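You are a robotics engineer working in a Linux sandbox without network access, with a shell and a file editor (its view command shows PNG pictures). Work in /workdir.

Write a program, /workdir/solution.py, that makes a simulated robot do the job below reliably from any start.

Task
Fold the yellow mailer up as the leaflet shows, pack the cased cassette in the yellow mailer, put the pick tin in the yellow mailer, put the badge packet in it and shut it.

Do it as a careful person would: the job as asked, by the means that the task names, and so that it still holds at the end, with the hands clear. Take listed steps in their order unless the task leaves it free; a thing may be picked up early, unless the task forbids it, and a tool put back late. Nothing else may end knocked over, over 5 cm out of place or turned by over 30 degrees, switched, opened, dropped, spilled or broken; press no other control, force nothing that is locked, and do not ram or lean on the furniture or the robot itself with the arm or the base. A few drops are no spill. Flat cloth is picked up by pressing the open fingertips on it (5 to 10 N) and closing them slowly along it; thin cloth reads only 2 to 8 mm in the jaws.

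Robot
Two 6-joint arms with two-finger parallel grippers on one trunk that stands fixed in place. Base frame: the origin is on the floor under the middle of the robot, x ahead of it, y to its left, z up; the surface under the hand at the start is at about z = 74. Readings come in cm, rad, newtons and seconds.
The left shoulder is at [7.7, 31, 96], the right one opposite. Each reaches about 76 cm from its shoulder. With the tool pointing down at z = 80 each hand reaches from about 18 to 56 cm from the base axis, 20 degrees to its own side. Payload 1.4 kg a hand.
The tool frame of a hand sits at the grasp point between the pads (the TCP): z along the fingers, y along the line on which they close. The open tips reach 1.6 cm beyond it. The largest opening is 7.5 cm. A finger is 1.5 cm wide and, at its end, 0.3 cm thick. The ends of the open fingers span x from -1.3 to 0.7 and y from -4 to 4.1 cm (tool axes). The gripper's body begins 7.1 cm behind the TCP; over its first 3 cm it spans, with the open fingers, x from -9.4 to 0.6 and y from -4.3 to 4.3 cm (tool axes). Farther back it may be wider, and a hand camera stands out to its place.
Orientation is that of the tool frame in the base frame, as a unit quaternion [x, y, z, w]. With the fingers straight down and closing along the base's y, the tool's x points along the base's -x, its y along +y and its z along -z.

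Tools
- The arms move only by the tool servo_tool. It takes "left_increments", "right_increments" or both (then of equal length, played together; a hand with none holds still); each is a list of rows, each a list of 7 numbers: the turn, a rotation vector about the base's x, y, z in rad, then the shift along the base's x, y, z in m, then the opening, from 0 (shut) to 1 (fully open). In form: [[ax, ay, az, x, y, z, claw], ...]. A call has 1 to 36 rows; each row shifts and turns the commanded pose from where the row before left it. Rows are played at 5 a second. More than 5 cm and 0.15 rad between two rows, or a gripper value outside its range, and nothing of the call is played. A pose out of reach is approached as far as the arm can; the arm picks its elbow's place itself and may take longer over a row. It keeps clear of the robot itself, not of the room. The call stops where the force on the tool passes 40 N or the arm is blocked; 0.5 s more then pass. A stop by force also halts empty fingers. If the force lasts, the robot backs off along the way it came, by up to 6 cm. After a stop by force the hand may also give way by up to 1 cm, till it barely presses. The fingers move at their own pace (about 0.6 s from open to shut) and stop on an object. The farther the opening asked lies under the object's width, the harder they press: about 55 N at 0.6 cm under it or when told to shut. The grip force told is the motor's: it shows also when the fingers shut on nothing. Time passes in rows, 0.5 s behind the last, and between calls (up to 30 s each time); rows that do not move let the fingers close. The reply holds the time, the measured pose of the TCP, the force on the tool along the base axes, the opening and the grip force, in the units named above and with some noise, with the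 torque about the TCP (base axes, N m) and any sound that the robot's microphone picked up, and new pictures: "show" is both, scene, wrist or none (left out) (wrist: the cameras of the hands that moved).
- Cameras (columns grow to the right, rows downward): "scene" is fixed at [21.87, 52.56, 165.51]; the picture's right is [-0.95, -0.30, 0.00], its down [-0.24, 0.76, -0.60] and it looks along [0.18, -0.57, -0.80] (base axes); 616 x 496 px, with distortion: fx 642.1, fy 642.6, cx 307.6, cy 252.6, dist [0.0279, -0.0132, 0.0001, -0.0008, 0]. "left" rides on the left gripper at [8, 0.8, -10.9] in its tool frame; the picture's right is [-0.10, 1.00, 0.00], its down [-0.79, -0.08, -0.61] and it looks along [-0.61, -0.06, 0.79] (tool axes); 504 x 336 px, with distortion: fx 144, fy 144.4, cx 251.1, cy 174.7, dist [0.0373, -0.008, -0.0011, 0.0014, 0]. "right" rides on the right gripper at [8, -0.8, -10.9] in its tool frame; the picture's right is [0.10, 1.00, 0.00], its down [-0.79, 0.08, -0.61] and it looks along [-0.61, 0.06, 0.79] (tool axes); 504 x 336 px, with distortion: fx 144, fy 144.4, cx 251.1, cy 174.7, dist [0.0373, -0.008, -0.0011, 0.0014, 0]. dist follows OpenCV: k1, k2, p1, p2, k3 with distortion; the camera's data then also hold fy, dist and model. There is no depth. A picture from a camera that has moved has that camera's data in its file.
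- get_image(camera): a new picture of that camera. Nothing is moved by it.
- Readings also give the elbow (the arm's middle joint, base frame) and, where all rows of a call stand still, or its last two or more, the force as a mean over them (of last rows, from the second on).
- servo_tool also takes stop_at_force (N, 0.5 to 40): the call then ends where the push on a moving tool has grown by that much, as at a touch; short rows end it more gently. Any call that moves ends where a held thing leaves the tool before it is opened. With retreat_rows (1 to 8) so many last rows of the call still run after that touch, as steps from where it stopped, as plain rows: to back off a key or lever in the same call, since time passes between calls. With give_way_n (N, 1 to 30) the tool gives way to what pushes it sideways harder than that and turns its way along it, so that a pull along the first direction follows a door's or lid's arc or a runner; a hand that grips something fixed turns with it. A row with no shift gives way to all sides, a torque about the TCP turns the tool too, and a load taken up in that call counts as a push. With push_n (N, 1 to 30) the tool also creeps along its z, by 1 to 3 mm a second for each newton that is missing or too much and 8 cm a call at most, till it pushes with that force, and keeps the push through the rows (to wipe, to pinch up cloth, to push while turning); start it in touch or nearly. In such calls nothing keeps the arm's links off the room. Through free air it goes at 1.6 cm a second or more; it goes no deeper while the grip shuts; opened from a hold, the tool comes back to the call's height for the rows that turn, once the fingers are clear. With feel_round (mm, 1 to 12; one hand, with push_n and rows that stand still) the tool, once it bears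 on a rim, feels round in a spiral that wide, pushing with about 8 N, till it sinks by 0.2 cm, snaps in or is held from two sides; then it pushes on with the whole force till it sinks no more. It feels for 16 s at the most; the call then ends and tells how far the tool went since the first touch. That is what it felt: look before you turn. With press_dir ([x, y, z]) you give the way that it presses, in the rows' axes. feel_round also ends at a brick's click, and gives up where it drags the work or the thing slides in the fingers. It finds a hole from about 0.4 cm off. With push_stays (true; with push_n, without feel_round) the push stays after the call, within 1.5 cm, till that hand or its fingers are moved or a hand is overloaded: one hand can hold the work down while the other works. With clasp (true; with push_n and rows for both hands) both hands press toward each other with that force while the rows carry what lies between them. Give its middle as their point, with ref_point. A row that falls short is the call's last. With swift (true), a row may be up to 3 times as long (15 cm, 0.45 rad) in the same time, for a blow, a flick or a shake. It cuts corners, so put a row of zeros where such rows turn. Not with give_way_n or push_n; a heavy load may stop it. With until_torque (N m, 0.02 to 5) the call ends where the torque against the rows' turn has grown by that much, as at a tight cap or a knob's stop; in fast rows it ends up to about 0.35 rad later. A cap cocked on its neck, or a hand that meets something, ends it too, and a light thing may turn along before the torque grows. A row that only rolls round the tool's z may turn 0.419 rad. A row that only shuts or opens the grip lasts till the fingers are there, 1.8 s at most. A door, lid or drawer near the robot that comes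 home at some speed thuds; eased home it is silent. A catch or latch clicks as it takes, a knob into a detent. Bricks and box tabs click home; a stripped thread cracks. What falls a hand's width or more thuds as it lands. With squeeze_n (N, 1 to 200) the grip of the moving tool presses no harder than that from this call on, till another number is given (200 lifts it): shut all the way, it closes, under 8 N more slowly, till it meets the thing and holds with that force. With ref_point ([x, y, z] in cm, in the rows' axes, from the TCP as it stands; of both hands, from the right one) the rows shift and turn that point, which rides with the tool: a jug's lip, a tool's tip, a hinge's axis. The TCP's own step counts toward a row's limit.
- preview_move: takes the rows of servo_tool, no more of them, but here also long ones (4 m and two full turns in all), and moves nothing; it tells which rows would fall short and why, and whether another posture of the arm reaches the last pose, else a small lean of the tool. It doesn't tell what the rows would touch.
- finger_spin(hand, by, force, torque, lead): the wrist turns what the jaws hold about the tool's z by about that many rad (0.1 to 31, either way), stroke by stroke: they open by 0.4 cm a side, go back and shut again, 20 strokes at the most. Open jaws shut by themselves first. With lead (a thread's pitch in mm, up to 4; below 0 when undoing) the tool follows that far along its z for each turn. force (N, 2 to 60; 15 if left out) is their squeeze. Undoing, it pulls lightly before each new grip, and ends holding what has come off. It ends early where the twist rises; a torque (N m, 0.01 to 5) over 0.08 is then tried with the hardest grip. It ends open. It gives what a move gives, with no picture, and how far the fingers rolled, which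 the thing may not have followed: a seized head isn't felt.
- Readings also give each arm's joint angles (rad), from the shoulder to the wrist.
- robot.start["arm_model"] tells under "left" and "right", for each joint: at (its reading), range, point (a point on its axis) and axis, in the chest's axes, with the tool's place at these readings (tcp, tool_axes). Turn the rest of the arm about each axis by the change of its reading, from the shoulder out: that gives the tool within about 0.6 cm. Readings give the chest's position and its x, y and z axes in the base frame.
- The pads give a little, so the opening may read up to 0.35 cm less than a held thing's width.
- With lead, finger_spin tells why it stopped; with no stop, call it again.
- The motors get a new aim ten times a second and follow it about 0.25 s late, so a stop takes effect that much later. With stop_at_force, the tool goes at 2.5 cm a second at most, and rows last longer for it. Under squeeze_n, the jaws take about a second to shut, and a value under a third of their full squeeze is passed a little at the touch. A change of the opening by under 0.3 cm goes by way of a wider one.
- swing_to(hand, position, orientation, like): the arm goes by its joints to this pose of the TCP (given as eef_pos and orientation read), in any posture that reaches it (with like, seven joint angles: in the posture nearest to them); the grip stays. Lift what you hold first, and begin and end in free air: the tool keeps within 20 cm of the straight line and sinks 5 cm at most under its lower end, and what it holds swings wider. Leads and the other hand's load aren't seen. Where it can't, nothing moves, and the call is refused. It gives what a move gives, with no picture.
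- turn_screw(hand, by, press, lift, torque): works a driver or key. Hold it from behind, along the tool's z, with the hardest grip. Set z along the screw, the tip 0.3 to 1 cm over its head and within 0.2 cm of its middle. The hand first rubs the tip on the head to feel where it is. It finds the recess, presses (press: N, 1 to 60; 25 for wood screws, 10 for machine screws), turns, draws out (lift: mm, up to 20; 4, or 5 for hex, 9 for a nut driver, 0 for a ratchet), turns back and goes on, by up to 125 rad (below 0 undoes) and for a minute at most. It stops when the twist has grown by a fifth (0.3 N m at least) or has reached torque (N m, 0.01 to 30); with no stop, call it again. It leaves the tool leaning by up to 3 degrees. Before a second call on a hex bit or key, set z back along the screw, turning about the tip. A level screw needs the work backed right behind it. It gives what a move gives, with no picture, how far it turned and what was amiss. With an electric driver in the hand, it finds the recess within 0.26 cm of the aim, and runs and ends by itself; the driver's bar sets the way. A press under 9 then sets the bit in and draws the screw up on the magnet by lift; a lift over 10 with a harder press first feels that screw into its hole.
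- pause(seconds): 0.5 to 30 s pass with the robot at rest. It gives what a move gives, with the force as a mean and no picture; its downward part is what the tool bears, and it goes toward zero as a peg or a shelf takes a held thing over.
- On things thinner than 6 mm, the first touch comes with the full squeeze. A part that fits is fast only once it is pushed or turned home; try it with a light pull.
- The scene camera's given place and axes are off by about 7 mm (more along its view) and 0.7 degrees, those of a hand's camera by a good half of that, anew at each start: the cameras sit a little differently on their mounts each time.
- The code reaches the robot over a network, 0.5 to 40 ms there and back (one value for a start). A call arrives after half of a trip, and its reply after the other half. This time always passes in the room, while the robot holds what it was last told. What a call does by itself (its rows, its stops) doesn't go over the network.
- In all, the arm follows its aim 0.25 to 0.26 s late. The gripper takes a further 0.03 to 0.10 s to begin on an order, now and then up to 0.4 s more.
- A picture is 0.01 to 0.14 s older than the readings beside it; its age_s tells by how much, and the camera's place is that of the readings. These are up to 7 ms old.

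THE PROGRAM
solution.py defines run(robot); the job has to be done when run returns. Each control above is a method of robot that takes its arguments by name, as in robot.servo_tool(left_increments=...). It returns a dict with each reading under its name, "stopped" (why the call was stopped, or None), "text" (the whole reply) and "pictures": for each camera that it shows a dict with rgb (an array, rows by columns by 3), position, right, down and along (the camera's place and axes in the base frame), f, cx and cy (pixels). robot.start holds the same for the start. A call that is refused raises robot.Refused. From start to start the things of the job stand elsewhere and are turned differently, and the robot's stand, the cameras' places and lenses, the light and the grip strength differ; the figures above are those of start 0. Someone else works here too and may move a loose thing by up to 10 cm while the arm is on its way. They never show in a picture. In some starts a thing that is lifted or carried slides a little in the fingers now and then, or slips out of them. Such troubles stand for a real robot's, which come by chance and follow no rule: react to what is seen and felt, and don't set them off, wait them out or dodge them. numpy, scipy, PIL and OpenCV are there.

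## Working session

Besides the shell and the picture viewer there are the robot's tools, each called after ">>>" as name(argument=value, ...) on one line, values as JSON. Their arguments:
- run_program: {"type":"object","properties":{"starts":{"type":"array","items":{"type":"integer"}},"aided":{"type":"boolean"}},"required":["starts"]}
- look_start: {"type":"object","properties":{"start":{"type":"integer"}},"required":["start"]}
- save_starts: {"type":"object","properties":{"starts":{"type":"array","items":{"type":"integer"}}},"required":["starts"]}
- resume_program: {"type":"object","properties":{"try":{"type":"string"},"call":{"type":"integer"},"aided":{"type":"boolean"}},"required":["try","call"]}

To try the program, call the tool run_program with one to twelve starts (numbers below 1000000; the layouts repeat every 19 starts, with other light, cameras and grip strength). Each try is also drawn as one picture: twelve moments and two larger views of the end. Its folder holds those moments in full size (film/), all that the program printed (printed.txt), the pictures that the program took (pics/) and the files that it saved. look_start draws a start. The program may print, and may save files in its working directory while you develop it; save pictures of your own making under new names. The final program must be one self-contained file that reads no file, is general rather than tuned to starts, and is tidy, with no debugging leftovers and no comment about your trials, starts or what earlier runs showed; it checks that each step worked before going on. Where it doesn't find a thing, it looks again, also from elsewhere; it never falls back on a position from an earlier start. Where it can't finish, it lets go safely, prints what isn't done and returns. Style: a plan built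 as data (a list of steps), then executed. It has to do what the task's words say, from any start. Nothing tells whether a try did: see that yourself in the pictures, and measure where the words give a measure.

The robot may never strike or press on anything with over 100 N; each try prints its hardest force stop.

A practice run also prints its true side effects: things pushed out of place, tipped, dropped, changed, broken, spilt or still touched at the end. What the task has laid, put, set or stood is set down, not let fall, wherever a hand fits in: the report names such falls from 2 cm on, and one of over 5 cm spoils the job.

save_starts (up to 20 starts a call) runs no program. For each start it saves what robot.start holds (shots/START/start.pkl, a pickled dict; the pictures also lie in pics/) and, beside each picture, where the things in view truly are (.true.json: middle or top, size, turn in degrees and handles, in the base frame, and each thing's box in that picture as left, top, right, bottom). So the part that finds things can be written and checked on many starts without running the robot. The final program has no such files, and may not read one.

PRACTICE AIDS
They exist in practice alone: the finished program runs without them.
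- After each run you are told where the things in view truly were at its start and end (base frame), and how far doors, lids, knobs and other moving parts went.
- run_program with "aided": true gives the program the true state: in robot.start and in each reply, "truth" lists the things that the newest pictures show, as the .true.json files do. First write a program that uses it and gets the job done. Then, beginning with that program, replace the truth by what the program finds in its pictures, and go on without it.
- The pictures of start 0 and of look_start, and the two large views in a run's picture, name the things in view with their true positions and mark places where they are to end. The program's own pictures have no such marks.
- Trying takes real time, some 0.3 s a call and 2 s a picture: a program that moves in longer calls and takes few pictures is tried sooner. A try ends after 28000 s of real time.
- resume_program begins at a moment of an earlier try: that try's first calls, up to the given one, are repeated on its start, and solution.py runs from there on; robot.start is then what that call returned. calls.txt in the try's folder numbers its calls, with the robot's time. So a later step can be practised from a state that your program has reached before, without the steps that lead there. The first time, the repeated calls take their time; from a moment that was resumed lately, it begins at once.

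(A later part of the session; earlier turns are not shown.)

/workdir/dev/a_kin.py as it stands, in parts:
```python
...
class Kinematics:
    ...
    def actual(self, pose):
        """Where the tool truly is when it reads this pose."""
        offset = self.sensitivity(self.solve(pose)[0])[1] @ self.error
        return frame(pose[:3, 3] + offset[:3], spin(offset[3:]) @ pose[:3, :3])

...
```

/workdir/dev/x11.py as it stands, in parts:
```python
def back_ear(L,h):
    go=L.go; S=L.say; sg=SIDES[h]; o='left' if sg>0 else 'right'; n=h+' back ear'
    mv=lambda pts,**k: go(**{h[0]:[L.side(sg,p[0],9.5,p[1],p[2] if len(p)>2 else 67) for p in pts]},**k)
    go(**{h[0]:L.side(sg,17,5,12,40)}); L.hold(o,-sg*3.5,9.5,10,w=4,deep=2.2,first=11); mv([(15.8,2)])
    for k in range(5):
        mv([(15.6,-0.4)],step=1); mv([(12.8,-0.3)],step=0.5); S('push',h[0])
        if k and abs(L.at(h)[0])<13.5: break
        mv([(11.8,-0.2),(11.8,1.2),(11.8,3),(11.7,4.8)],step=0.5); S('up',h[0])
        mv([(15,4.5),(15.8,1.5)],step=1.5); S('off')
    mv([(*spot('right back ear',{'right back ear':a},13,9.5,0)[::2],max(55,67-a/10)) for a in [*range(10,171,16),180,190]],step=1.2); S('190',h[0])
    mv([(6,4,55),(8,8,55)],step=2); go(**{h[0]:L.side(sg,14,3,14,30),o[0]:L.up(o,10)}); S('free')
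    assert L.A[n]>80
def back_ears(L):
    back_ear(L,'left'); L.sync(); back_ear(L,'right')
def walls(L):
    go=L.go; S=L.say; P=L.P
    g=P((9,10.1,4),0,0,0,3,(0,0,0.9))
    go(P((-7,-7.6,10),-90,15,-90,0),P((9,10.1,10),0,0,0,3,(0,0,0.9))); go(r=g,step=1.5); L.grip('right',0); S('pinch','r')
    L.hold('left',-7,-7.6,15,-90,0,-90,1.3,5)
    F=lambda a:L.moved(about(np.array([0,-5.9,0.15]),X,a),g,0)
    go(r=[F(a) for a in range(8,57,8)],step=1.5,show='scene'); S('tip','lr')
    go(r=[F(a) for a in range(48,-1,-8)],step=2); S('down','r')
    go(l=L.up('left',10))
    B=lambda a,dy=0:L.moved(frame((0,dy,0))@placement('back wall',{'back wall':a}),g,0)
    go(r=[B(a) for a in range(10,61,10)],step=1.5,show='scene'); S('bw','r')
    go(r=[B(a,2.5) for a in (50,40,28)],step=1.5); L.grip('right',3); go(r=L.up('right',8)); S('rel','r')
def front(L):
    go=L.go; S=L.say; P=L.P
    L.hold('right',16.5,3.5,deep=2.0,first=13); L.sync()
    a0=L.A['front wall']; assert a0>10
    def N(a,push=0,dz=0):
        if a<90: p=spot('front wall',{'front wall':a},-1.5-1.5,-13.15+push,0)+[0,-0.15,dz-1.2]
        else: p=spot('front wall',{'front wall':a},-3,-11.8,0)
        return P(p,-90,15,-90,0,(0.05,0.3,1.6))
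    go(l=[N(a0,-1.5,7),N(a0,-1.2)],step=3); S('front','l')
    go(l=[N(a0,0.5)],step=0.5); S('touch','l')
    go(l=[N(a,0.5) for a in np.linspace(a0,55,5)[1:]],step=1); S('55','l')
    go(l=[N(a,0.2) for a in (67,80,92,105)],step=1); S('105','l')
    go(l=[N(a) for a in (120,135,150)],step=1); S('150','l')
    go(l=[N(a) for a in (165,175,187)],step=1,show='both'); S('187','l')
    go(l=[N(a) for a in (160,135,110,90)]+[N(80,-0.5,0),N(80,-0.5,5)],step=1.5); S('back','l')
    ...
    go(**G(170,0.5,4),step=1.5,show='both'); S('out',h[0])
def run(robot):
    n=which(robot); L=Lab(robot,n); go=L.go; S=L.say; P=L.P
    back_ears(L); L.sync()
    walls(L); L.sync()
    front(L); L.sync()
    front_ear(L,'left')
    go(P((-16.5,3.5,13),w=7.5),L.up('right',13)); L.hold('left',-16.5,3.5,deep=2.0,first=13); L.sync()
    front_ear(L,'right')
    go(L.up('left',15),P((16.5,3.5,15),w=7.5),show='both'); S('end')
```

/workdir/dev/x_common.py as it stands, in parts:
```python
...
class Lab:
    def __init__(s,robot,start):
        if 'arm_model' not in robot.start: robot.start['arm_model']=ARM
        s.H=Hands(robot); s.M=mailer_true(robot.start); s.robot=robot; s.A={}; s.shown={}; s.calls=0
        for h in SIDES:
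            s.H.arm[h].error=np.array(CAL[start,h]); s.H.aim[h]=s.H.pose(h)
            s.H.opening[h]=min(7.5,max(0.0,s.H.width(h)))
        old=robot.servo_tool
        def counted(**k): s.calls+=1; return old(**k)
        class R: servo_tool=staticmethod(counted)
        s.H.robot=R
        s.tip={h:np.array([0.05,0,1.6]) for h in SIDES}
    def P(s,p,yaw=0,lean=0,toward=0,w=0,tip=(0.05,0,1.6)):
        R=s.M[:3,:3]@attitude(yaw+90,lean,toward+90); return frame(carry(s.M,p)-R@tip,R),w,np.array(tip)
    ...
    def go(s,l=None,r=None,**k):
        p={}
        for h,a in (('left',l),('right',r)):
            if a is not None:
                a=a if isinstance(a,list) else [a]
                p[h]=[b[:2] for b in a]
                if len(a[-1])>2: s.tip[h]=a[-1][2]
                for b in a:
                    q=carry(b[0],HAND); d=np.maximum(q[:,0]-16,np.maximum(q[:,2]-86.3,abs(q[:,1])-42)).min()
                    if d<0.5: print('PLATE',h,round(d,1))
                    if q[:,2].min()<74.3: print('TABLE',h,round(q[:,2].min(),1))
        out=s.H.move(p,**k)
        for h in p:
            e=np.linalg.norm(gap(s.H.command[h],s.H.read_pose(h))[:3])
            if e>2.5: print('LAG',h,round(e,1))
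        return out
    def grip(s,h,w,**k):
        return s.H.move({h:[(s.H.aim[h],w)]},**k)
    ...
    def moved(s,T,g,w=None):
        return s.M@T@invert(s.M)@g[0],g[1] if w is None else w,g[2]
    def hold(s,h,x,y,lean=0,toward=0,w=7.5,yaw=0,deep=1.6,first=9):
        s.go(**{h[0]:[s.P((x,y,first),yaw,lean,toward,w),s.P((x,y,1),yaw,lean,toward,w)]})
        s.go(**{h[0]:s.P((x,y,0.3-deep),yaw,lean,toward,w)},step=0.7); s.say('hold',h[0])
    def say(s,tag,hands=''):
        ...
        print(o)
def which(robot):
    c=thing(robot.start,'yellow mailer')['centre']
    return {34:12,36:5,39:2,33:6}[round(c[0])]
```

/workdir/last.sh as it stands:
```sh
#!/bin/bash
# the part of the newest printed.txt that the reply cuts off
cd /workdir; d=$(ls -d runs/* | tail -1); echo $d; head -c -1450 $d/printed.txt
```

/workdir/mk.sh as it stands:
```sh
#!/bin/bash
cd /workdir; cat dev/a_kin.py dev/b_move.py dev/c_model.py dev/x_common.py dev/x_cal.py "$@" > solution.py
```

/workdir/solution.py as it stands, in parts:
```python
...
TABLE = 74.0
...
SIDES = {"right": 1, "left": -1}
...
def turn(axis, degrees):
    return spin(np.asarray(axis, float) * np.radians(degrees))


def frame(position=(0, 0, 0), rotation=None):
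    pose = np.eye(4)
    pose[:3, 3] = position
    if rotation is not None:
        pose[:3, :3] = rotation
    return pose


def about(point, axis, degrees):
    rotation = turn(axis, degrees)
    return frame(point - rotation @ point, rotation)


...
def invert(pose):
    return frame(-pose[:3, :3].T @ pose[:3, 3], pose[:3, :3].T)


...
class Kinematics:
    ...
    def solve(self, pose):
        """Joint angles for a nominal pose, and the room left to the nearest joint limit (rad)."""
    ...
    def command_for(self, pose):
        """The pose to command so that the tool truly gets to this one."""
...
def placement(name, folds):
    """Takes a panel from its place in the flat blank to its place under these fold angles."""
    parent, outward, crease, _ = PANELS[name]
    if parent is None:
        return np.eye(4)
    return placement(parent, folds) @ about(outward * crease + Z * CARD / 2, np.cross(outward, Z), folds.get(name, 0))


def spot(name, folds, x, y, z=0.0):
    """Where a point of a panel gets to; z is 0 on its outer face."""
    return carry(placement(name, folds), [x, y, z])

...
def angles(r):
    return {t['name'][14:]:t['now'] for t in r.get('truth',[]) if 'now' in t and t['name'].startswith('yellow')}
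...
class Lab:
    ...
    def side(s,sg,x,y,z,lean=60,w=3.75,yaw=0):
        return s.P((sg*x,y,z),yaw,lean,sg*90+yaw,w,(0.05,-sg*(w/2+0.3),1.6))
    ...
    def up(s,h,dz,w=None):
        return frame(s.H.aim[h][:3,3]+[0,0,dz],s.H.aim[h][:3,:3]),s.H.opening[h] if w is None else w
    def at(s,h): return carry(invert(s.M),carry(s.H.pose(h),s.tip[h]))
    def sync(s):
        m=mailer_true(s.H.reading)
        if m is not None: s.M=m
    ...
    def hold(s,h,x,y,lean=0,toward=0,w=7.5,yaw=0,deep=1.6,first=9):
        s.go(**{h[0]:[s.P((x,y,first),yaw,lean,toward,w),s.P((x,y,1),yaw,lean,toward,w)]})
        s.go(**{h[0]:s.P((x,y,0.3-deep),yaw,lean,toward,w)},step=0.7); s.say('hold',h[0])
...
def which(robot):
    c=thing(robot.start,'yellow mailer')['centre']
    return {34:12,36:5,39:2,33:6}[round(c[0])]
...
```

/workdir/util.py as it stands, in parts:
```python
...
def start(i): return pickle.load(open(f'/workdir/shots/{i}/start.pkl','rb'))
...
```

>>> run_program(starts=[5], aided=true)

```text
start 5: the program crashed; ended at 26 s after 14 calls; force stops 0; side effects: none; picture: runs/021_start5/film.png
truly, at the start (base frame, cm): yellow mailer middle [36.1, -8.6, 74.1], turned -93.0 degrees; cased cassette middle [34.6, -37.5, 77.4], turned -16.0 degrees; yellow mailer inside top [36.5, -8.6, 74.3], turned -93.0 degrees; pick tin middle [32.4, 27.2, 74.8], turned 105.0 degrees; badge packet middle [51.2, 19.6, 74.8], turned -42.0 degrees; yellow mailer left inner wall middle [37.1, 12.3, 74.1], turned to 0.0 degrees (shut 90.0, open 0.0); yellow mailer left wall top middle [36.9, 8.4, 74.1], turned to 0.0 degrees (shut 90.0, open 0.0); yellow mailer left front ear middle [27.2, 3.5, 74.1], turned to -0.0 degrees (shut 90.0, open 0.0); yellow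 mailer left outer wall middle [36.7, 4.4, 74.1], turned to -0.0 degrees (shut 90.0, open 0.0); yellow mailer right front ear middle [26.1, -19.8, 74.1], turned to -0.0 degrees (shut 90.0, open 0.0); yellow mailer front wall middle [26.6, -8.2, 74.1], turned to -0.0 degrees (shut 90.0, open 0.0); yellow mailer right outer wall middle [35.5, -21.6, 74.1], turned to -0.0 degrees (shut 90.0, open 0.0); yellow mailer left back ear middle [46.1, 2.6, 74.1], turned to 0.0 degrees (shut 90.0, open 0.0); yellow mailer right wall top middle [35.3, -25.6, 74.1], turned to 0.0 degrees (shut 90.0, open 0.0); yellow mailer right inner wall middle [35.1, -29.5, 74.1], turned to 0.0 degrees (shut 90.0, open 0.0); yellow mailer right back ear middle [44.9, -20.7, 74.1], turned to 0.0 degrees (shut 90.0, open 0.0)
truly, at the end (base frame, cm): yellow mailer middle [36.3, -9.1, 74.2], turned -93.0 degrees; cased cassette middle [34.6, -37.5, 77.4], turned -16.0 degrees; yellow mailer inside top [36.7, -9.1, 74.3], turned -93.0 degrees; pick tin middle [32.4, 27.2, 74.8], turned 105.0 degrees; badge packet middle [51.2, 19.6, 74.8], turned -42.0 degrees; yellow mailer right wall top middle [35.3, -26.0, 74.2], turned to -0.0 degrees (shut 90.0, open 0.0); yellow mailer left back ear middle [46.2, -0.6, 76.8], turned to 89.1 degrees (shut 90.0, open 0.0); yellow mailer right back ear middle [45.0, -21.2, 74.2], turned to 0.0 degrees (shut 90.0, open 0.0); yellow mailer right outer wall middle [35.6, -22.1, 74.2], turned to 0.0 degrees (shut 90.0, open 0.0); yellow mailer right inner wall middle [35.1, -30.0, 74.2], turned to -0.0 degrees (shut 90.0, open 0.0); yellow mailer left outer wall middle [37.0, 3.9, 74.2], turned to 0.0 degrees (shut 90.0, open 0.0); yellow mailer left wall top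 middle [37.2, 7.9, 74.2], turned to -0.0 degrees (shut 90.0, open 0.0); yellow mailer left inner wall middle [37.4, 11.8, 74.2], turned to -0.0 degrees (shut 90.0, open 0.0); yellow mailer left front ear middle [27.5, 3.1, 74.2], turned to 0.0 degrees (shut 90.0, open 0.0); yellow mailer right lid wing middle [54.6, -21.0, 74.2], turned to 0.1 degrees (shut 90.0, open 0.0); yellow mailer right front ear middle [26.2, -20.2, 74.2], turned to 0.0 degrees (shut 90.0, open 0.0)
truly, parts that move: yellow mailer left inner wall turns from 90 (shut) to 0 (open) degrees: 0 at the start, 0 to 0 on the way, -0 at the end; yellow mailer left wall top turns from 90 (shut) to 0 (open) degrees: 0 at the start, 0 to 0 on the way, -0 at the end; yellow mailer left front ear turns from 90 (shut) to 0 (open) degrees: -0 at the start, -0 to -0 on the way, 0 at the end; yellow mailer left outer wall turns from 90 (shut) to 0 (open) degrees: -0 at the start, -0 to -0 on the way, 0 at the end; yellow mailer right front ear turns from 90 (shut) to 0 (open) degrees: -0 at the start, -0 to -0 on the way, 0 at the end; yellow mailer front wall turns from 90 (shut) to 0 (open) degrees: -0 at the start, -0 to -0 on the way, -0 at the end; yellow mailer right outer wall turns from 90 (shut) to 0 (open) degrees: -0 at the start, -0 to -0 on the way, 0 at the end; yellow mailer left back ear turns from 90 (shut) to 0 (open) degrees: 0 at the start, 0 to 172 on the way, 89.1 at the end
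hold[3] r(3.2,9.5,0.2 F0,-4,11 w4.0)
push[6] l(-14.0,9.9,0.1 F-5,-2,-1 w3.7)
up[7] l(-11.9,9.4,4.2 F0,-0,-2 w3.7) lbe5 M0.5,0.2,0,t0
off[8] M0.5,0.2,0,t0
push[10] l(-13.0,9.8,0.0 F-2,3,-0 w3.7) M0.5,0.2,0,t0
190[11] l(-4.8,9.6,0.7 F-3,-7,6 w3.7) lbe172 M0.5,0.2,0,t0
free[13] lbe89 M0.5,0.2,0,t0
Traceback (most recent call last):
  File "solution.py", line 417, in run
    back_ears(L); L.sync()
    ~~~~~~~~~^^^
  File "solution.py", line 378, in back_ears
    back_ear(L,'left'); L.sync(); back_ear(L,'right')
                                  ~~~~~~~~^^^^^^^^^^^
  File "solution.py", line 368, in back_ear
    go(**{h[0]:L.side(sg,17,5,12,40)}); L.hold(o,-sg*3.5,9.5,10,w=4,deep=2.2,first=11); mv([(15.8,2)])
                                        ~~~~~~^^^^^^^^^^^^^^^^^^^^^^^^^^^^^^^^^^^^^^^^
  File "solution.py", line 344, in hold
    s.go(**{h[0]:[s.P((x,y,first),yaw,lean,toward,w),s.P((x,y,1),yaw,lean,toward,w)]})
    ~~~~^^^^^^^^^^^^^^^^^^^^^^^^^^^^^^^^^^^^^^^^^^^^^^^^^^^^^^^^^^^^^^^^^^^^^^^^^^^^^^
  File "solution.py", line 328, in go
    out=s.H.move(p,**k)
  File "solution.py", line 236, in move
    raise Trouble(f"the {side} hand cannot reach {pose[:3, 3].round()} {self.arm[side].solve(pose)}")
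<run_path>.Trouble: the left hand cannot reach [45. -4. 88.] (array([0.66, 1.16, 0.45, 1.37, 1.55, 0.59]), np.float64(-0.037626442087049794))
```

```bash
/workdir/last.sh
```

```text
runs/021_start5
hold[3] r(3.2,9.5,0.2 F0,-4,11 w4.0)
push[6] l(-14.0,9.9,0.1 F-5,-2,-1 w3.7)
up[7] l(-11.9,9.4,4.2 F0,-0,-2 w3.7) lbe5 M0.5,0.2,
```

```bash
cd /workdir; python3 - <<'E'
s=open('dev/x_common.py').read()
s=s.replace("""deep=1.6,first=9):
""","""deep=1.6,first=9):
        while toward==0 and lean<35 and min(s.H.arm[h].solve(s.H.arm[h].command_for(s.P((x,y,z),yaw,lean,toward)[0]))[1] for z in (first,-deep))<0.08: lean+=5
""")
s+='''
def guarded(f):
    def run(robot):
        try: f(robot)
        except Exception as e:
            import traceback; t=traceback.extract_tb(e.__traceback__); print('FAIL',repr(e)[:300],[(a.name,a.lineno) for a in t[1:4]])
    return run
'''
open('dev/x_common.py','w').write(s)
s=open('dev/x11.py').read()
s=s.replace("def run(robot)","@guarded\ndef run(robot)")
s=s.replace("mv([(11.8,-0.2),(11.8,1.2),(11.8,3),(11.7,4.8)],step=0.5)","mv([(11.8,-0.2),(11.8,-0.2),(11.8,1.2),(11.8,3),(11.7,4.8)],step=2)")
open('dev/x11.py','w').write(s)
E
./mk.sh dev/x11.py; python3 -m py_compile solution.py
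```

```text
(no output)
```

>>> run_program(starts=[5], aided=true)

```text
start 5: the program ran to its end; ended at 44 s after 26 calls; force stops 0; side effects: none; picture: runs/022_start5/film.png
truly, at the start (base frame, cm): yellow mailer middle [36.1, -8.6, 74.1], turned -93.0 degrees; cased cassette middle [34.6, -37.5, 77.4], turned -16.0 degrees; yellow mailer inside top [36.5, -8.6, 74.3], turned -93.0 degrees; pick tin middle [32.4, 27.2, 74.8], turned 105.0 degrees; badge packet middle [51.2, 19.6, 74.8], turned -42.0 degrees; yellow mailer left inner wall middle [37.1, 12.3, 74.1], turned to 0.0 degrees (shut 90.0, open 0.0); yellow mailer left wall top middle [36.9, 8.4, 74.1], turned to 0.0 degrees (shut 90.0, open 0.0); yellow mailer left front ear middle [27.2, 3.5, 74.1], turned to -0.0 degrees (shut 90.0, open 0.0); yellow mailer left outer wall middle [36.7, 4.4, 74.1], turned to -0.0 degrees (shut 90.0, open 0.0); yellow mailer right front ear middle [26.1, -19.8, 74.1], turned to -0.0 degrees (shut 90.0, open 0.0); yellow mailer front wall middle [26.6, -8.2, 74.1], turned to -0.0 degrees (shut 90.0, open 0.0); yellow mailer right outer wall middle [35.5, -21.6, 74.1], turned to -0.0 degrees (shut 90.0, open 0.0); yellow mailer left back ear middle [46.1, 2.6, 74.1], turned to 0.0 degrees (shut 90.0, open 0.0); yellow mailer right wall top middle [35.3, -25.6, 74.1], turned to 0.0 degrees (shut 90.0, open 0.0); yellow mailer right inner wall middle [35.1, -29.5, 74.1], turned to 0.0 degrees (shut 90.0, open 0.0); yellow mailer right back ear middle [44.9, -20.7, 74.1], turned to 0.0 degrees (shut 90.0, open 0.0)
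truly, at the end (base frame, cm): yellow mailer middle [36.7, -8.0, 74.2], turned -93.0 degrees; cased cassette middle [33.8, -38.9, 74.8], turned -17.0 degrees; yellow mailer inside top [37.1, -8.0, 74.3], turned -93.0 degrees; pick tin middle [32.4, 27.2, 74.8], turned 105.0 degrees; badge packet middle [51.2, 19.6, 74.8], turned -42.0 degrees; yellow mailer left back ear middle [46.5, 0.6, 76.8], turned to 88.9 degrees (shut 90.0, open 0.0); yellow mailer back wall middle [46.2, -8.5, 74.1], turned to -0.0 degrees (shut 90.0, open 0.0); yellow mailer lid middle [55.6, -9.0, 74.2], turned to 0.0 degrees (shut 90.0, open 0.0); yellow mailer left lid wing middle [56.1, 2.0, 74.2], turned to 0.0 degrees (shut 90.0, open 0.0); yellow mailer left outer wall middle [37.3, 5.0, 74.2], turned to 0.0 degrees (shut 90.0, open 0.0); yellow mailer right outer wall middle [36.0, -21.0, 74.2], turned to 0.0 degrees (shut 90.0, open 0.0); yellow mailer right wall top middle [35.8, -24.9, 74.2], turned to 0.0 degrees (shut 90.0, open 0.0); yellow mailer right back ear middle [45.5, -20.1, 74.2], turned to 1.2 degrees (shut 90.0, open 0.0); yellow mailer right inner wall middle [35.6, -28.9, 74.2], turned to 0.0 degrees (shut 90.0, open 0.0); yellow mailer left wall top middle [37.5, 9.0, 74.2], turned to 0.0 degrees (shut 90.0, open 0.0); yellow mailer right lid wing middle [55.0, -19.9, 74.2], turned to 0.1 degrees (shut 90.0, open 0.0)
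truly, parts that move: yellow mailer left inner wall turns from 90 (shut) to 0 (open) degrees: 0 at the start, 0 to 0 on the way, -0 at the end; yellow mailer left wall top turns from 90 (shut) to 0 (open) degrees: 0 at the start, 0 to 0 on the way, 0 at the end; yellow mailer left front ear turns from 90 (shut) to 0 (open) degrees: -0 at the start, -0 to -0 on the way, 0 at the end; yellow mailer left outer wall turns from 90 (shut) to 0 (open) degrees: -0 at the start, -0 to -0 on the way, 0 at the end; yellow mailer right front ear turns from 90 (shut) to 0 (open) degrees: -0 at the start, -0 to -0 on the way, 0 at the end; yellow mailer front wall turns from 90 (shut) to 0 (open) degrees: -0 at the start, -0 to -0 on the way, -0 at the end; yellow mailer right outer wall turns from 90 (shut) to 0 (open) degrees: -0 at the start, -0 to -0 on the way, 0 at the end; yellow mailer left back ear turns from 90 (shut) to 0 (open) degrees: 0 at the start, 0 to 172 on the way, 88.9 at the end
hold[3] r(3.2,9.5,0.2 F1,-3,10 w4.0)
push[6] l(-14.1,9.9,0.0 F-8,0,5 w3.7)
up[7] l(-12.0,9.8,4.5 F-1,3,-2 w3.7) lbe8 M0.4,0.2,0,t0
off[8] M0.4,0.2,0,t0
push[10] l(-13.1,9.8,0.1 F-1,0,1 w3.7) M0.4,0.2,0,t0
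190[11] l(-4.9,9.9,0.7 F-3,-8,5 w3.7) lbe172 M0.4,0.2,0,t0
free[13] lbe89 M0.4,0.2,0,t0
hold[16] l(-3.4,9.7,0.5 F4,3,7 w4.0)
push[19] r(13.9,9.7,0.3 F8,2,2 w3.8) M-0.2,0.1,0,t0
up[20] r(11.8,9.6,4.4 F1,5,-4 w3.8) M-1.0,0.3,0,t0
off[21] M-1.0,0.3,0,t0
push[23] r(13.4,9.9,0.3 F3,1,0 w3.8) M-1.0,0.3,0,t0
190[24] r(5.0,9.6,0.4 F-0,-3,3 w3.8) M-1.0,0.3,0,t0
free[26] M-1.0,0.3,0,t0
FAIL AssertionError() [('run', 426), ('back_ears', 386), ('back_ear', 384)]
```

```bash
/workdir/last.sh
```

```text
runs/022_start5
```

```bash
cd /workdir; cat > dev/x12.py <<'E'
def pry(L,h,wall,lean,x0,r,step,slow=False,w=3.75,z0=-0.4):
    go=L.go; S=L.say; sg=SIDES[h]; o='left' if sg>0 else 'right'; n=f'{h} {wall} ear'; y=9.5 if wall=='back' else -9.3
    mv=lambda pts,**k: go(**{h[0]:[L.side(sg,p[0],y,p[1],p[2] if len(p)>2 else lean,w) for p in pts]},**k)
    go(**{h[0]:L.side(sg,17,y/2,12,40),o[0]:L.P((-sg*5,y/2,12),0,15,0,4)}); L.hold(o,-sg*3.5,y,10 if y>0 else 0,w=4,deep=3.2,first=8); L.sync(); mv([(15.8,2)])
    out=[]
    for k in range(3):
        mv([(15.6,z0)],step=1); mv([(x0,z0)],step=0.5); f=L.at(h)[0]
        A=[(9+r*np.cos(a),0.15+4.6*np.sin(a)) for a in np.radians(range(10,71,10))]
        if slow and k==0:
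            for p in A[:5]:
                mv([p],step=step); S('a',h[0]); mv([p],rest=4); S('b',h[0])
        else: mv(A,step=step)
        mv([(15,4.5),(15.8,1.5)],step=1.5); L.A.update(angles(L.H.reading)); out.append((round(abs(f),1),L.A.get(n)))
        if L.A.get(n,0)>3: break
    S(f'{n} {lean} {x0} {r} {step} {out}')
    go(**{h[0]:L.side(sg,17,y/2,12,40),o[0]:L.up(o,8)}); L.sync()
@guarded
def run(robot):
    n=which(robot); L=Lab(robot,n)
    if n==5:
        pry(L,'left','back',60,12.8,4,1,True); pry(L,'left','front',60,12.8,4,1); pry(L,'right','front',60,11.8,3,1); pry(L,'right','back',68,11.8,3,1)
    if n==12:
        pry(L,'left','back',68,11.8,3,1,True); pry(L,'right','back',60,12.8,4,1)
    if n==6:
        pry(L,'left','back',60,11.8,3,1); pry(L,'right','back',68,12.8,4,1)
E
./mk.sh dev/x12.py; python3 -m py_compile solution.py
```

```text
(no output)
```

>>> run_program(starts=[5,12,6], aided=true)

```text
start 5: the program ran to its end; ended at 28 s after 21 calls; force stops 0; side effects: mailer front is still touched; picture: runs/023_start5/film.png
truly, at the start (base frame, cm): yellow mailer middle [36.1, -8.6, 74.1], turned -93.0 degrees; cased cassette middle [34.6, -37.5, 77.4], turned -16.0 degrees; yellow mailer inside top [36.5, -8.6, 74.3], turned -93.0 degrees; pick tin middle [32.4, 27.2, 74.8], turned 105.0 degrees; badge packet middle [51.2, 19.6, 74.8], turned -42.0 degrees; yellow mailer left inner wall middle [37.1, 12.3, 74.1], turned to 0.0 degrees (shut 90.0, open 0.0); yellow mailer left wall top middle [36.9, 8.4, 74.1], turned to 0.0 degrees (shut 90.0, open 0.0); yellow mailer left front ear middle [27.2, 3.5, 74.1], turned to -0.0 degrees (shut 90.0, open 0.0); yellow mailer left outer wall middle [36.7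, 4.4, 74.1], turned to -0.0 degrees (shut 90.0, open 0.0); yellow mailer right front ear middle [26.1, -19.8, 74.1], turned to -0.0 degrees (shut 90.0, open 0.0); yellow mailer front wall middle [26.6, -8.2, 74.1], turned to -0.0 degrees (shut 90.0, open 0.0); yellow mailer right outer wall middle [35.5, -21.6, 74.1], turned to -0.0 degrees (shut 90.0, open 0.0); yellow mailer left back ear middle [46.1, 2.6, 74.1], turned to 0.0 degrees (shut 90.0, open 0.0); yellow mailer right wall top middle [35.3, -25.6, 74.1], turned to 0.0 degrees (shut 90.0, open 0.0); yellow mailer right inner wall middle [35.1, -29.5, 74.1], turned to 0.0 degrees (shut 90.0, open 0.0); yellow mailer right back ear middle [44.9, -20.7, 74.1], turned to 0.0 degrees (shut 90.0, open 0.0)
truly, at the end (base frame, cm): yellow mailer middle [36.1, -8.6, 74.2], turned -93.0 degrees; cased cassette middle [34.6, -37.5, 77.4], turned -16.0 degrees; yellow mailer inside top [36.5, -8.6, 74.3], turned -93.0 degrees; pick tin middle [32.4, 27.2, 74.8], turned 105.0 degrees; badge packet middle [51.2, 19.6, 74.8], turned -42.0 degrees; yellow mailer front wall middle [26.6, -8.1, 74.1], turned to 0.0 degrees (shut 90.0, open 0.0); yellow mailer right front ear middle [26.1, -19.8, 74.2], turned to 0.0 degrees (shut 90.0, open 0.0); yellow mailer right outer wall middle [35.5, -21.6, 74.2], turned to 0.0 degrees (shut 90.0, open 0.0); yellow mailer left wall top middle [37.0, 8.3, 74.2], turned to -0.0 degrees (shut 90.0, open 0.0); yellow mailer left front ear middle [27.3, 3.5, 74.2], turned to 0.0 degrees (shut 90.0, open 0.0); yellow mailer left outer wall middle [36.8, 4.4, 74.2], turned to 0.0 degrees (shut 90.0, open 0.0); yellow mailer left inner wall middle [37.2, 12.3, 74.2], turned to -0.0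 degrees (shut 90.0, open 0.0); yellow mailer right wall top middle [35.3, -25.6, 74.2], turned to -0.0 degrees (shut 90.0, open 0.0); yellow mailer back wall middle [45.7, -9.1, 74.2], turned to -0.0 degrees (shut 90.0, open 0.0); yellow mailer right inner wall middle [35.1, -29.5, 74.2], turned to -0.0 degrees (shut 90.0, open 0.0); yellow mailer right back ear middle [45.0, -20.7, 74.2], turned to 0.0 degrees (shut 90.0, open 0.0)
truly, parts that move: yellow mailer left inner wall turns from 90 (shut) to 0 (open) degrees: 0 at the start, 0 to 0 on the way, -0 at the end; yellow mailer left wall top turns from 90 (shut) to 0 (open) degrees: 0 at the start, 0 to 0 on the way, -0 at the end; yellow mailer left front ear turns from 90 (shut) to 0 (open) degrees: -0 at the start, -0 to -0 on the way, 0 at the end; yellow mailer left outer wall turns from 90 (shut) to 0 (open) degrees: -0 at the start, -0 to -0 on the way, 0 at the end; yellow mailer right front ear turns from 90 (shut) to 0 (open) degrees: -0 at the start, -0 to -0 on the way, 0 at the end; yellow mailer front wall turns from 90 (shut) to 0 (open) degrees: -0 at the start, -0 to -0 on the way, 0 at the end; yellow mailer right outer wall turns from 90 (shut) to 0 (open) degrees: -0 at the start, -0 to -0 on the way, 0 at the end; yellow mailer left back ear turns from 90 (shut) to 0 (open) degrees: 0 at the start, 0 to 25.5 on the way, 7.6 at the end
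LAG right 3.0
hold[3] r(3.3,9.7,0.1 F2,-6,13 w4.0)
a[7] l(-14.1,9.7,0.4 F-4,3,-2 w3.7)
b[8] l(-14.1,9.7,0.4 F-3,2,-1 w3.7)
a[9] l(-14.0,9.7,1.0 F-6,5,-3 w3.7) lbe6
b[10] l(-14.0,9.6,0.9 F-4,1,-1 w3.7)
a[11] l(-13.9,9.7,1.4 F-4,1,-1 w3.7) lbe11
b[12] l(-13.9,9.7,1.4 F-5,2,-0 w3.7)
a[13] l(-13.7,9.6,2.0 F-5,-1,-1 w3.7) lbe17
b[14] l(-13.7,9.6,2.0 F-5,0,-0 w3.7)
a[15] l(-13.4,9.7,2.7 F-7,-1,1 w3.7) lbe25
b[16] l(-13.3,9.7,2.7 F-6,0,0 w3.7)
left back ear 60 12.8 4 1 [(np.float64(14.1), 7.6)][17] lbe8
FAIL Trouble("right hand out of reach, approached as far as the arm can: row 5 (row 5: the arm would meet the robot's body; short by 0.7 cm and 0.0 rad)") [('run', 393), ('pry', 376), ('hold', 346)]

start 12: the program ran to its end; ended at 6 s after 3 calls; force stops 0; side effects: mailer back is still touched; picture: runs/023_start12/film.png
truly, at the start (base frame, cm): yellow mailer middle [34.1, -0.6, 74.1], turned -107.0 degrees; cased cassette middle [41.4, -32.4, 77.4], turned -41.0 degrees; yellow mailer inside top [34.5, -0.8, 74.3], turned -107.0 degrees; pick tin middle [59.6, 20.8, 74.8], turned 5.0 degrees; badge packet middle [48.0, 32.3, 74.8], turned 97.0 degrees; yellow mailer right outer wall middle [30.2, -13.1, 74.1], turned to -0.0 degrees (shut 90.0, open 0.0); yellow mailer right wall top middle [29.1, -16.9, 74.1], turned to 0.0 degrees (shut 90.0, open 0.0); yellow mailer right inner wall middle [27.9, -20.6, 74.1], turned to 0.0 degrees (shut 90.0, open 0.0); yellow mailer right back ear middle [39.6, -14.6, 74.1], turned to 0.0 degrees (shut 90.0, open 0.0); yellow mailer right front ear middle [21.7, -9.0, 74.1], turned to -0.0 degrees (shut 90.0, open 0.0); yellow mailer back wall middle [43.2, -3.5, 74.1], turned to -0.0 degrees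 (shut 90.0, open 0.0); yellow mailer front wall middle [25.0, 2.2, 74.1], turned to -0.0 degrees (shut 90.0, open 0.0); red plug middle [24.4, 52.1, 74.6], turned 0.0 degrees; yellow plug middle [27.4, 51.8, 74.6], turned 0.0 degrees; blue plug middle [30.4, 47.7, 74.6], turned 0.0 degrees; yellow mailer right lid wing middle [48.9, -16.7, 74.1], turned to 0.0 degrees (shut 90.0, open 0.0)
truly, at the end (base frame, cm): yellow mailer middle [34.1, -0.6, 74.2], turned -107.0 degrees; cased cassette middle [41.4, -32.4, 77.4], turned -41.0 degrees; yellow mailer inside top [34.5, -0.8, 74.3], turned -107.0 degrees; pick tin middle [59.6, 20.8, 74.8], turned 5.0 degrees; badge packet middle [48.0, 32.3, 74.8], turned 97.0 degrees; yellow mailer back wall middle [43.2, -3.5, 74.1], turned to 0.0 degrees (shut 90.0, open 0.0); yellow mailer right back ear middle [39.6, -14.5, 74.1], turned to 0.0 degrees (shut 90.0, open 0.0); yellow mailer lid middle [52.2, -6.3, 74.1], turned to 0.0 degrees (shut 90.0, open 0.0); yellow mailer right lid wing middle [48.9, -16.7, 74.2], turned to 0.0 degrees (shut 90.0, open 0.0); yellow mailer right outer wall middle [30.2, -13.1, 74.2], turned to 0.0 degrees (shut 90.0, open 0.0); yellow mailer left wall top middle [39.1, 15.6, 74.2], turned to -0.0 degrees (shut 90.0, open 0.0); yellow mailer left back ear middle [46.5, 7.7, 74.1], turned to 0.0 degrees (shut 90.0, open 0.0); yellow mailer left outer wall middle [38.0, 11.8, 74.2], turned to -0.0 degrees (shut 90.0, open 0.0); yellow mailer left inner wall middle [40.3, 19.3, 74.2], turned to -0.0 degrees (shut 90.0, open 0.0); yellow mailer right wall top middle [29.1, -16.9, 74.2], turned to -0.0 degrees (shut 90.0, open 0.0); yellow mailer left lid wing middle [55.4, 4.2, 74.2],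 turned to 0.0 degrees (shut 90.0, open 0.0)
truly, parts that move: yellow mailer right outer wall turns from 90 (shut) to 0 (open) degrees: -0 at the start, -0 to -0 on the way, 0 at the end; yellow mailer right wall top turns from 90 (shut) to 0 (open) degrees: 0 at the start, 0 to 0 on the way, -0 at the end; yellow mailer right inner wall turns from 90 (shut) to 0 (open) degrees: 0 at the start, 0 to 0 on the way, 0 at the end; yellow mailer right back ear turns from 90 (shut) to 0 (open) degrees: 0 at the start, 0 to 0 on the way, 0 at the end; yellow mailer right front ear turns from 90 (shut) to 0 (open) degrees: -0 at the start, -0 to -0 on the way, -0 at the end; yellow mailer back wall turns from 90 (shut) to 0 (open) degrees: -0 at the start, -0 to -0 on the way, 0 at the end; yellow mailer front wall turns from 90 (shut) to 0 (open) degrees: -0 at the start, -0 to -0 on the way, -0 at the end; yellow mailer right lid wing turns from 90 (shut) to 0 (open) degrees: 0 at the start, 0 to 0 on the way, 0 at the end
LAG right 3.1
hold[3] r(3.4,9.6,0.1 F5,-3,13 w4.0)
FAIL Trouble('the left hand cannot reach [48. 12. 79.] (array([ 0.08,  1.67,  0.24,  1.74,  0.41, -0.55]), np.float64(-0.29682486905794203))') [('run', 395), ('pry', 376), ('<lambda>', 375)]

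start 6: the program ran to its end; ended at 30 s after 18 calls; force stops 0; side effects: none; picture: runs/023_start6/film.png
truly, at the start (base frame, cm): yellow mailer middle [32.6, -3.9, 74.1], turned -103.0 degrees; cased cassette middle [50.3, -36.3, 77.4], turned -44.0 degrees; yellow mailer inside top [33.0, -3.9, 74.3], turned -103.0 degrees; pick tin middle [27.3, 22.3, 74.8], turned -118.0 degrees; badge packet middle [37.1, 27.4, 74.8], turned -1.0 degrees; yellow mailer right outer wall middle [29.5, -16.5, 74.1], turned to -0.0 degrees (shut 90.0, open 0.0); yellow mailer right wall top middle [28.6, -20.4, 74.1], turned to 0.0 degrees (shut 90.0, open 0.0); yellow mailer right back ear middle [39.0, -17.4, 74.1], turned to 0.0 degrees (shut 90.0, open 0.0); yellow mailer right front ear middle [20.7, -13.0, 74.1], turned to -0.0 degrees (shut 90.0, open 0.0); yellow mailer left front ear middle [26.1, 9.7, 74.1], turned to -0.0 degrees (shut 90.0, open 0.0); yellow mailer left wall top middle [36.5, 12.7, 74.1], turned to 0.0 degrees (shut 90.0, open 0.0); yellow mailer right inner wall middle [27.7, -24.2, 74.1], turned to 0.0 degrees (shut 90.0, open 0.0); yellow mailer left outer wall middle [35.6, 8.8, 74.1], turned to -0.0 degrees (shut 90.0, open 0.0); yellow mailer back wall middle [41.9, -6.1, 74.1], turned to -0.0 degrees (shut 90.0, open 0.0); yellow mailer left inner wall middle [37.4, 16.5, 74.1], turned to 0.0 degrees (shut 90.0, open 0.0); yellow mailer front wall middle [23.3, -1.6, 74.1], turned to -0.0 degrees (shut 90.0, open 0.0)
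truly, at the end (base frame, cm): yellow mailer middle [32.9, -3.5, 74.2], turned -103.0 degrees; cased cassette middle [50.3, -36.3, 77.4], turned -44.0 degrees; yellow mailer inside top [33.3, -3.6, 74.3], turned -103.0 degrees; pick tin middle [27.3, 22.3, 74.8], turned -118.0 degrees; badge packet middle [37.1, 27.4, 74.8], turned -1.0 degrees; yellow mailer back wall middle [42.2, -5.7, 74.1], turned to -0.0 degrees (shut 90.0, open 0.0); yellow mailer left back ear middle [44.7, 5.3, 75.5], turned to 30.6 degrees (shut 90.0, open 0.0); yellow mailer lid middle [51.4, -7.8, 74.2], turned to 0.0 degrees (shut 90.0, open 0.0); yellow mailer left lid wing middle [53.9, 2.8, 74.2], turned to 0.0 degrees (shut 90.0, open 0.0); yellow mailer right wall top middle [29.0, -20.0, 74.2], turned to -0.0 degrees (shut 90.0, open 0.0); yellow mailer left outer wall middle [35.9, 9.2, 74.2], turned to 0.0 degrees (shut 90.0, open 0.0); yellow mailer right back ear middle [39.5, -16.7, 75.4], turned to 27.4 degrees (shut 90.0, open 0.0); yellow mailer right inner wall middle [28.1, -23.8, 74.2], turned to -0.0 degrees (shut 90.0, open 0.0); yellow mailer right outer wall middle [29.9, -16.1, 74.2], turned to 0.0 degrees (shut 90.0, open 0.0); yellow mailer left wall top middle [36.8, 13.0, 74.2], turned to -0.0 degrees (shut 90.0, open 0.0); yellow mailer right lid wing middle [48.8, -18.5, 74.2], turned to 0.1 degrees (shut 90.0, open 0.0)
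truly, parts that move: yellow mailer right outer wall turns from 90 (shut) to 0 (open) degrees: -0 at the start, -0 to -0 on the way, 0 at the end; yellow mailer right wall top turns from 90 (shut) to 0 (open) degrees: 0 at the start, 0 to 0 on the way, -0 at the end; yellow mailer right back ear turns from 90 (shut) to 0 (open) degrees: 0 at the start, 0 to 61.8 on the way, 27.4 at the end; yellow mailer right front ear turns from 90 (shut) to 0 (open) degrees: -0 at the start, -0 to -0 on the way, -0 at the end; yellow mailer left front ear turns from 90 (shut) to 0 (open) degrees: -0 at the start, -0 to -0 on the way, -0 at the end; yellow mailer left wall top turns from 90 (shut) to 0 (open) degrees: 0 at the start, 0 to 0 on the way, -0 at the end; yellow mailer right inner wall turns from 90 (shut) to 0 (open) degrees: 0 at the start, 0 to 0 on the way, -0 at the end; yellow mailer left outer wall turns from 90 (shut) to 0 (open) degrees: -0 at the start, -0 to -0 on the way, 0 at the end
LAG right 3.2
hold[3] r(3.3,9.6,0.3 F5,-7,18 w4.0)
left back ear 60 11.8 3 1 [(np.float64(14.2), 30.6)][8] lbe31 M0.0,0.0,-1,t0
LAG left 3.1
hold[12] l(-3.4,9.4,0.2 F-1,-4,11 w4.0)
right back ear 68 12.8 4 1 [(np.float64(13.8), 27.4)][17] rbe27 M-0.5,0.2,1,t0
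```

```bash
cd /workdir; python3 - <<'E'
s=open('dev/x11.py').read()
new='''def back_ear(L,h):
    go=L.go; S=L.say; sg=SIDES[h]; o='left' if sg>0 else 'right'; n=h+' back ear'
    mv=lambda pts,**k: go(**{h[0]:[L.side(sg,p[0],9.5,p[1],p[2] if len(p)>2 else 62) for p in pts]},**k)
    go(**{h[0]:L.side(sg,17,5,12,40),o[0]:L.P((-sg*5,5,12),0,15,0,4)}); L.hold(o,-sg*3.5,9.5,10,w=4,deep=3.4,first=9); mv([(15.8,2)])
    for k in range(5):
        mv([(15.6,-0.4)],step=1); mv([(12.8,-0.3)],step=0.5)
        if k and abs(L.at(h)[0])<13.5: break
        mv([(12,-0.4)]+[(9+3.2*np.cos(a),0.15+4.6*np.sin(a)) for a in np.radians(range(10,61,10))],step=1)
        mv([(15,4.5),(15.8,1.5)],step=1.5); S('off')
    mv([(*spot('right back ear',{'right back ear':a},13,9.5,0)[::2],max(52,62-a/10)) for a in [*range(10,171,16),180,190]],step=1.2)
    mv([(6,4,52),(8,8,52)],step=2); go(**{h[0]:L.side(sg,14,3,14,30),o[0]:L.up(o,11)}); S('free')
    assert L.A[n]>80
def back_ears(L):
    back_ear(L,'left'); L.sync(); back_ear(L,'right')
def pinch_back(L,b,lean=0):
    go=L.go; P=L.P
    G=lambda dz,w:P(spot('right back ear',{'right back ear':L.A['right back ear'],'back wall':b},12.8,10.1,0.15)+[0,0,dz],0,lean,0,w,(0,0,0.9))
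    go(r=G(5,3)); go(r=G(0,3),step=1.5); L.grip('right',0); L.say('pinch','r')
    return G(0,0)
def walls(L):
    go=L.go; S=L.say; P=L.P
    g=pinch_back(L,0)
    M2=frame((35,-6.5,TABLE),turn(Z,-90)); g=(M2@invert(L.M)@g[0],*g[1:]); L.M=M2; go(r=g,step=1.5); S('moved','r')
    B=lambda a,dy=0:L.moved(frame((0,dy,0))@placement('back wall',{'back wall':a}),g,0)
    go(r=[B(a) for a in range(10,61,10)],step=1.5); S('bw','r')
    go(r=[B(45,1),B(27,3.5)],step=1.5); L.grip('right',3); L.sync(); S('rel','r')
    b=L.A['back wall']; g=pinch_back(L,b)
    L.hold('left',-7,-7.6,20,-90,0,-90,2.0,10)
    F=lambda a:L.moved(about(np.array([0,-5.9,0.15]),X,a),g,0)
    go(r=[F(a) for a in range(8,57,8)],step=1.5,show='scene'); S('tip','lr')
    go(r=[F(a) for a in range(48,-1,-8)],step=2); S('down','r')
    go(l=L.up('left',10))
    go(r=[B(a) for a in range(10,61,10)],step=1.5,show='scene'); S('bw','r')
    go(r=[B(a) for a in (45,30,15)],step=1.5); L.grip('right',3); go(r=L.up('right',8)); S('rel','r')
'''
s=new+s[s.index('def front(L)'):]
open('dev/x11.py','w').write(s)
s=open('dev/x_common.py').read()
s=s.replace("if e>2.5: print","if e>3.8: print")
open('dev/x_common.py','w').write(s)
E
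./mk.sh dev/x11.py; python3 -m py_compile solution.py
```

```text
(no output)
```

>>> run_program(starts=[6], aided=true)

```text
start 6: the program ran to its end; ended at 58 s after 35 calls; force stops 0; side effects: none; picture: runs/024_start6/film.png
truly, at the start (base frame, cm): yellow mailer middle [32.6, -3.9, 74.1], turned -103.0 degrees; cased cassette middle [50.3, -36.3, 77.4], turned -44.0 degrees; yellow mailer inside top [33.0, -3.9, 74.3], turned -103.0 degrees; pick tin middle [27.3, 22.3, 74.8], turned -118.0 degrees; badge packet middle [37.1, 27.4, 74.8], turned -1.0 degrees; yellow mailer right outer wall middle [29.5, -16.5, 74.1], turned to -0.0 degrees (shut 90.0, open 0.0); yellow mailer right wall top middle [28.6, -20.4, 74.1], turned to 0.0 degrees (shut 90.0, open 0.0); yellow mailer right back ear middle [39.0, -17.4, 74.1], turned to 0.0 degrees (shut 90.0, open 0.0); yellow mailer right front ear middle [20.7, -13.0, 74.1], turned to -0.0 degrees (shut 90.0, open 0.0); yellow mailer left front ear middle [26.1, 9.7, 74.1], turned to -0.0 degrees (shut 90.0, open 0.0); yellow mailer left wall top middle [36.5, 12.7, 74.1], turned to 0.0 degrees (shut 90.0, open 0.0); yellow mailer right inner wall middle [27.7, -24.2, 74.1], turned to 0.0 degrees (shut 90.0, open 0.0); yellow mailer left outer wall middle [35.6, 8.8, 74.1], turned to -0.0 degrees (shut 90.0, open 0.0); yellow mailer back wall middle [41.9, -6.1, 74.1], turned to -0.0 degrees (shut 90.0, open 0.0); yellow mailer left inner wall middle [37.4, 16.5, 74.1], turned to 0.0 degrees (shut 90.0, open 0.0); yellow mailer front wall middle [23.3, -1.6, 74.1], turned to -0.0 degrees (shut 90.0, open 0.0)
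truly, at the end (base frame, cm): yellow mailer middle [33.1, -3.1, 74.1], turned -104.0 degrees; cased cassette middle [50.3, -36.3, 77.4], turned -44.0 degrees; yellow mailer inside top [33.5, -3.1, 74.3], turned -104.0 degrees; pick tin middle [27.3, 22.3, 74.8], turned -118.0 degrees; badge packet middle [37.1, 27.4, 74.8], turned -1.0 degrees; yellow mailer right back ear middle [40.2, -14.0, 76.8], turned to 89.5 degrees (shut 90.0, open 0.0); yellow mailer left back ear middle [44.4, 3.5, 76.8], turned to 89.1 degrees (shut 90.0, open 0.0); yellow mailer back wall middle [42.4, -5.3, 74.1], turned to -0.0 degrees (shut 90.0, open 0.0); yellow mailer lid middle [51.5, -7.5, 74.2], turned to 0.0 degrees (shut 90.0, open 0.0); yellow mailer right lid wing middle [48.9, -18.1, 74.2], turned to 0.1 degrees (shut 90.0, open 0.0); yellow mailer right outer wall middle [30.1, -15.7, 74.2], turned to 0.0 degrees (shut 90.0, open 0.0); yellow mailer right wall top middle [29.1, -19.6, 74.2], turned to -0.0 degrees (shut 90.0, open 0.0); yellow mailer left lid wing middle [54.1, 3.1, 74.2], turned to 0.1 degrees (shut 90.0, open 0.0); yellow mailer left outer wall middle [36.2, 9.6, 74.2], turned to 0.0 degrees (shut 90.0, open 0.0); yellow mailer right inner wall middle [28.2, -23.4, 74.2], turned to -0.0 degrees (shut 90.0, open 0.0); yellow mailer left wall top middle [37.1, 13.5, 74.2], turned to 0.0 degrees (shut 90.0, open 0.0)
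truly, parts that move: yellow mailer right outer wall turns from 90 (shut) to 0 (open) degrees: -0 at the start, -0 to -0 on the way, 0 at the end; yellow mailer right wall top turns from 90 (shut) to 0 (open) degrees: 0 at the start, 0 to 0 on the way, -0 at the end; yellow mailer right back ear turns from 90 (shut) to 0 (open) degrees: 0 at the start, 0 to 172 on the way, 89.5 at the end; yellow mailer right front ear turns from 90 (shut) to 0 (open) degrees: -0 at the start, -0 to -0 on the way, -0 at the end; yellow mailer left front ear turns from 90 (shut) to 0 (open) degrees: -0 at the start, -0 to -0 on the way, -0 at the end; yellow mailer left wall top turns from 90 (shut) to 0 (open) degrees: 0 at the start, 0 to 0 on the way, 0 at the end; yellow mailer right inner wall turns from 90 (shut) to 0 (open) degrees: 0 at the start, 0 to 0 on the way, -0 at the end; yellow mailer left outer wall turns from 90 (shut) to 0 (open) degrees: -0 at the start, -0 to -0 on the way, 0 at the end
hold[3] r(3.3,9.6,0.3 F3,-4,18 w4.0)
off[8] lbe20 M0.0,0.0,-1,t0
off[12] lbe25 M0.0,0.0,-1,t0
off[16] lbe27 M0.0,0.0,-1,t0
free[21] lbe89 M0.0,0.0,-1,t0
hold[24] l(-3.2,9.4,0.2 F-4,-7,12 w4.0)
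off[29] rbe12 M-1.0,0.3,0,t0
free[34] rbe90 M-0.9,0.3,0,t0
FAIL Trouble('right hand out of reach, approached as far as the arm can: row 4 (row 4: the arm would meet the other arm; short by 1.1 cm and 0.052 rad)') [('run', 435), ('walls', 394), ('pinch_back', 390)]
```

```bash
/workdir/last.sh
```

```text
runs/024_start6
```

```bash
cd /workdir; python3 - <<'E'
s=open('dev/x_common.py').read()
s=s.replace("""        if 'arm_model' not in robot.start: robot.start['arm_model']=ARM
""","""        if STATE: robot.start['arm_model']=STATE['arm']
""")
s=s.replace("""        def counted(**k): s.calls+=1; return old(**k)
""","""        if STATE:
            s.calls=STATE['call']; s.A=STATE['A']; s.shown=dict(s.A)
            for h in SIDES:
                s.H.command[h]=np.array(STATE['command'][h]); s.H.opening[h]=STATE['opening'][h]; s.H.aim[h]=s.H.arm[h].actual(s.H.command[h])
        s.log={}
        def counted(**k):
            s.calls+=1; r=old(**k); s.A.update(angles(r))
            s.log[s.calls]=dict(start=start,call=s.calls,A=dict(s.A),arm=robot.start['arm_model'],command={h:s.H.command[h].tolist() for h in SIDES},opening={h:float(s.H.opening[h]) for h in SIDES})
            pickle.dump(s.log,open('log.pkl','wb')); return r
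""")
s=s.replace("def which(robot):\n","def which(robot):\n    if STATE: return STATE['start']\n")
open('dev/x_common.py','w').write(s)
s=open('dev/x11.py').read()
s=s.replace("abs(L.at(h)[0])<13.5","L.A.get(n,0)>8")
s=s.replace("    g=pinch_back(L,0)\n","    go(l=P((-14,-2,14),w=0))\n    g=pinch_back(L,0)\n")
open('dev/x11.py','w').write(s)
E
cat > mk.sh <<'E'
#!/bin/bash
# mk.sh FILE [RUN CALL]
cd /workdir
python3 - "$@" > dev/x_state.py <<'P'
import sys,pickle,glob
print('STATE=',repr(pickle.load(open(glob.glob(f'runs/{sys.argv[2]}*/log.pkl')[0],'rb'))[int(sys.argv[3])]) if len(sys.argv)>2 else None)
P
cat dev/a_kin.py dev/b_move.py dev/c_model.py dev/x_state.py dev/x_common.py dev/x_cal.py $1 > solution.py; python3 -m py_compile solution.py
E
./mk.sh dev/x11.py
```

```text
(no output)
```

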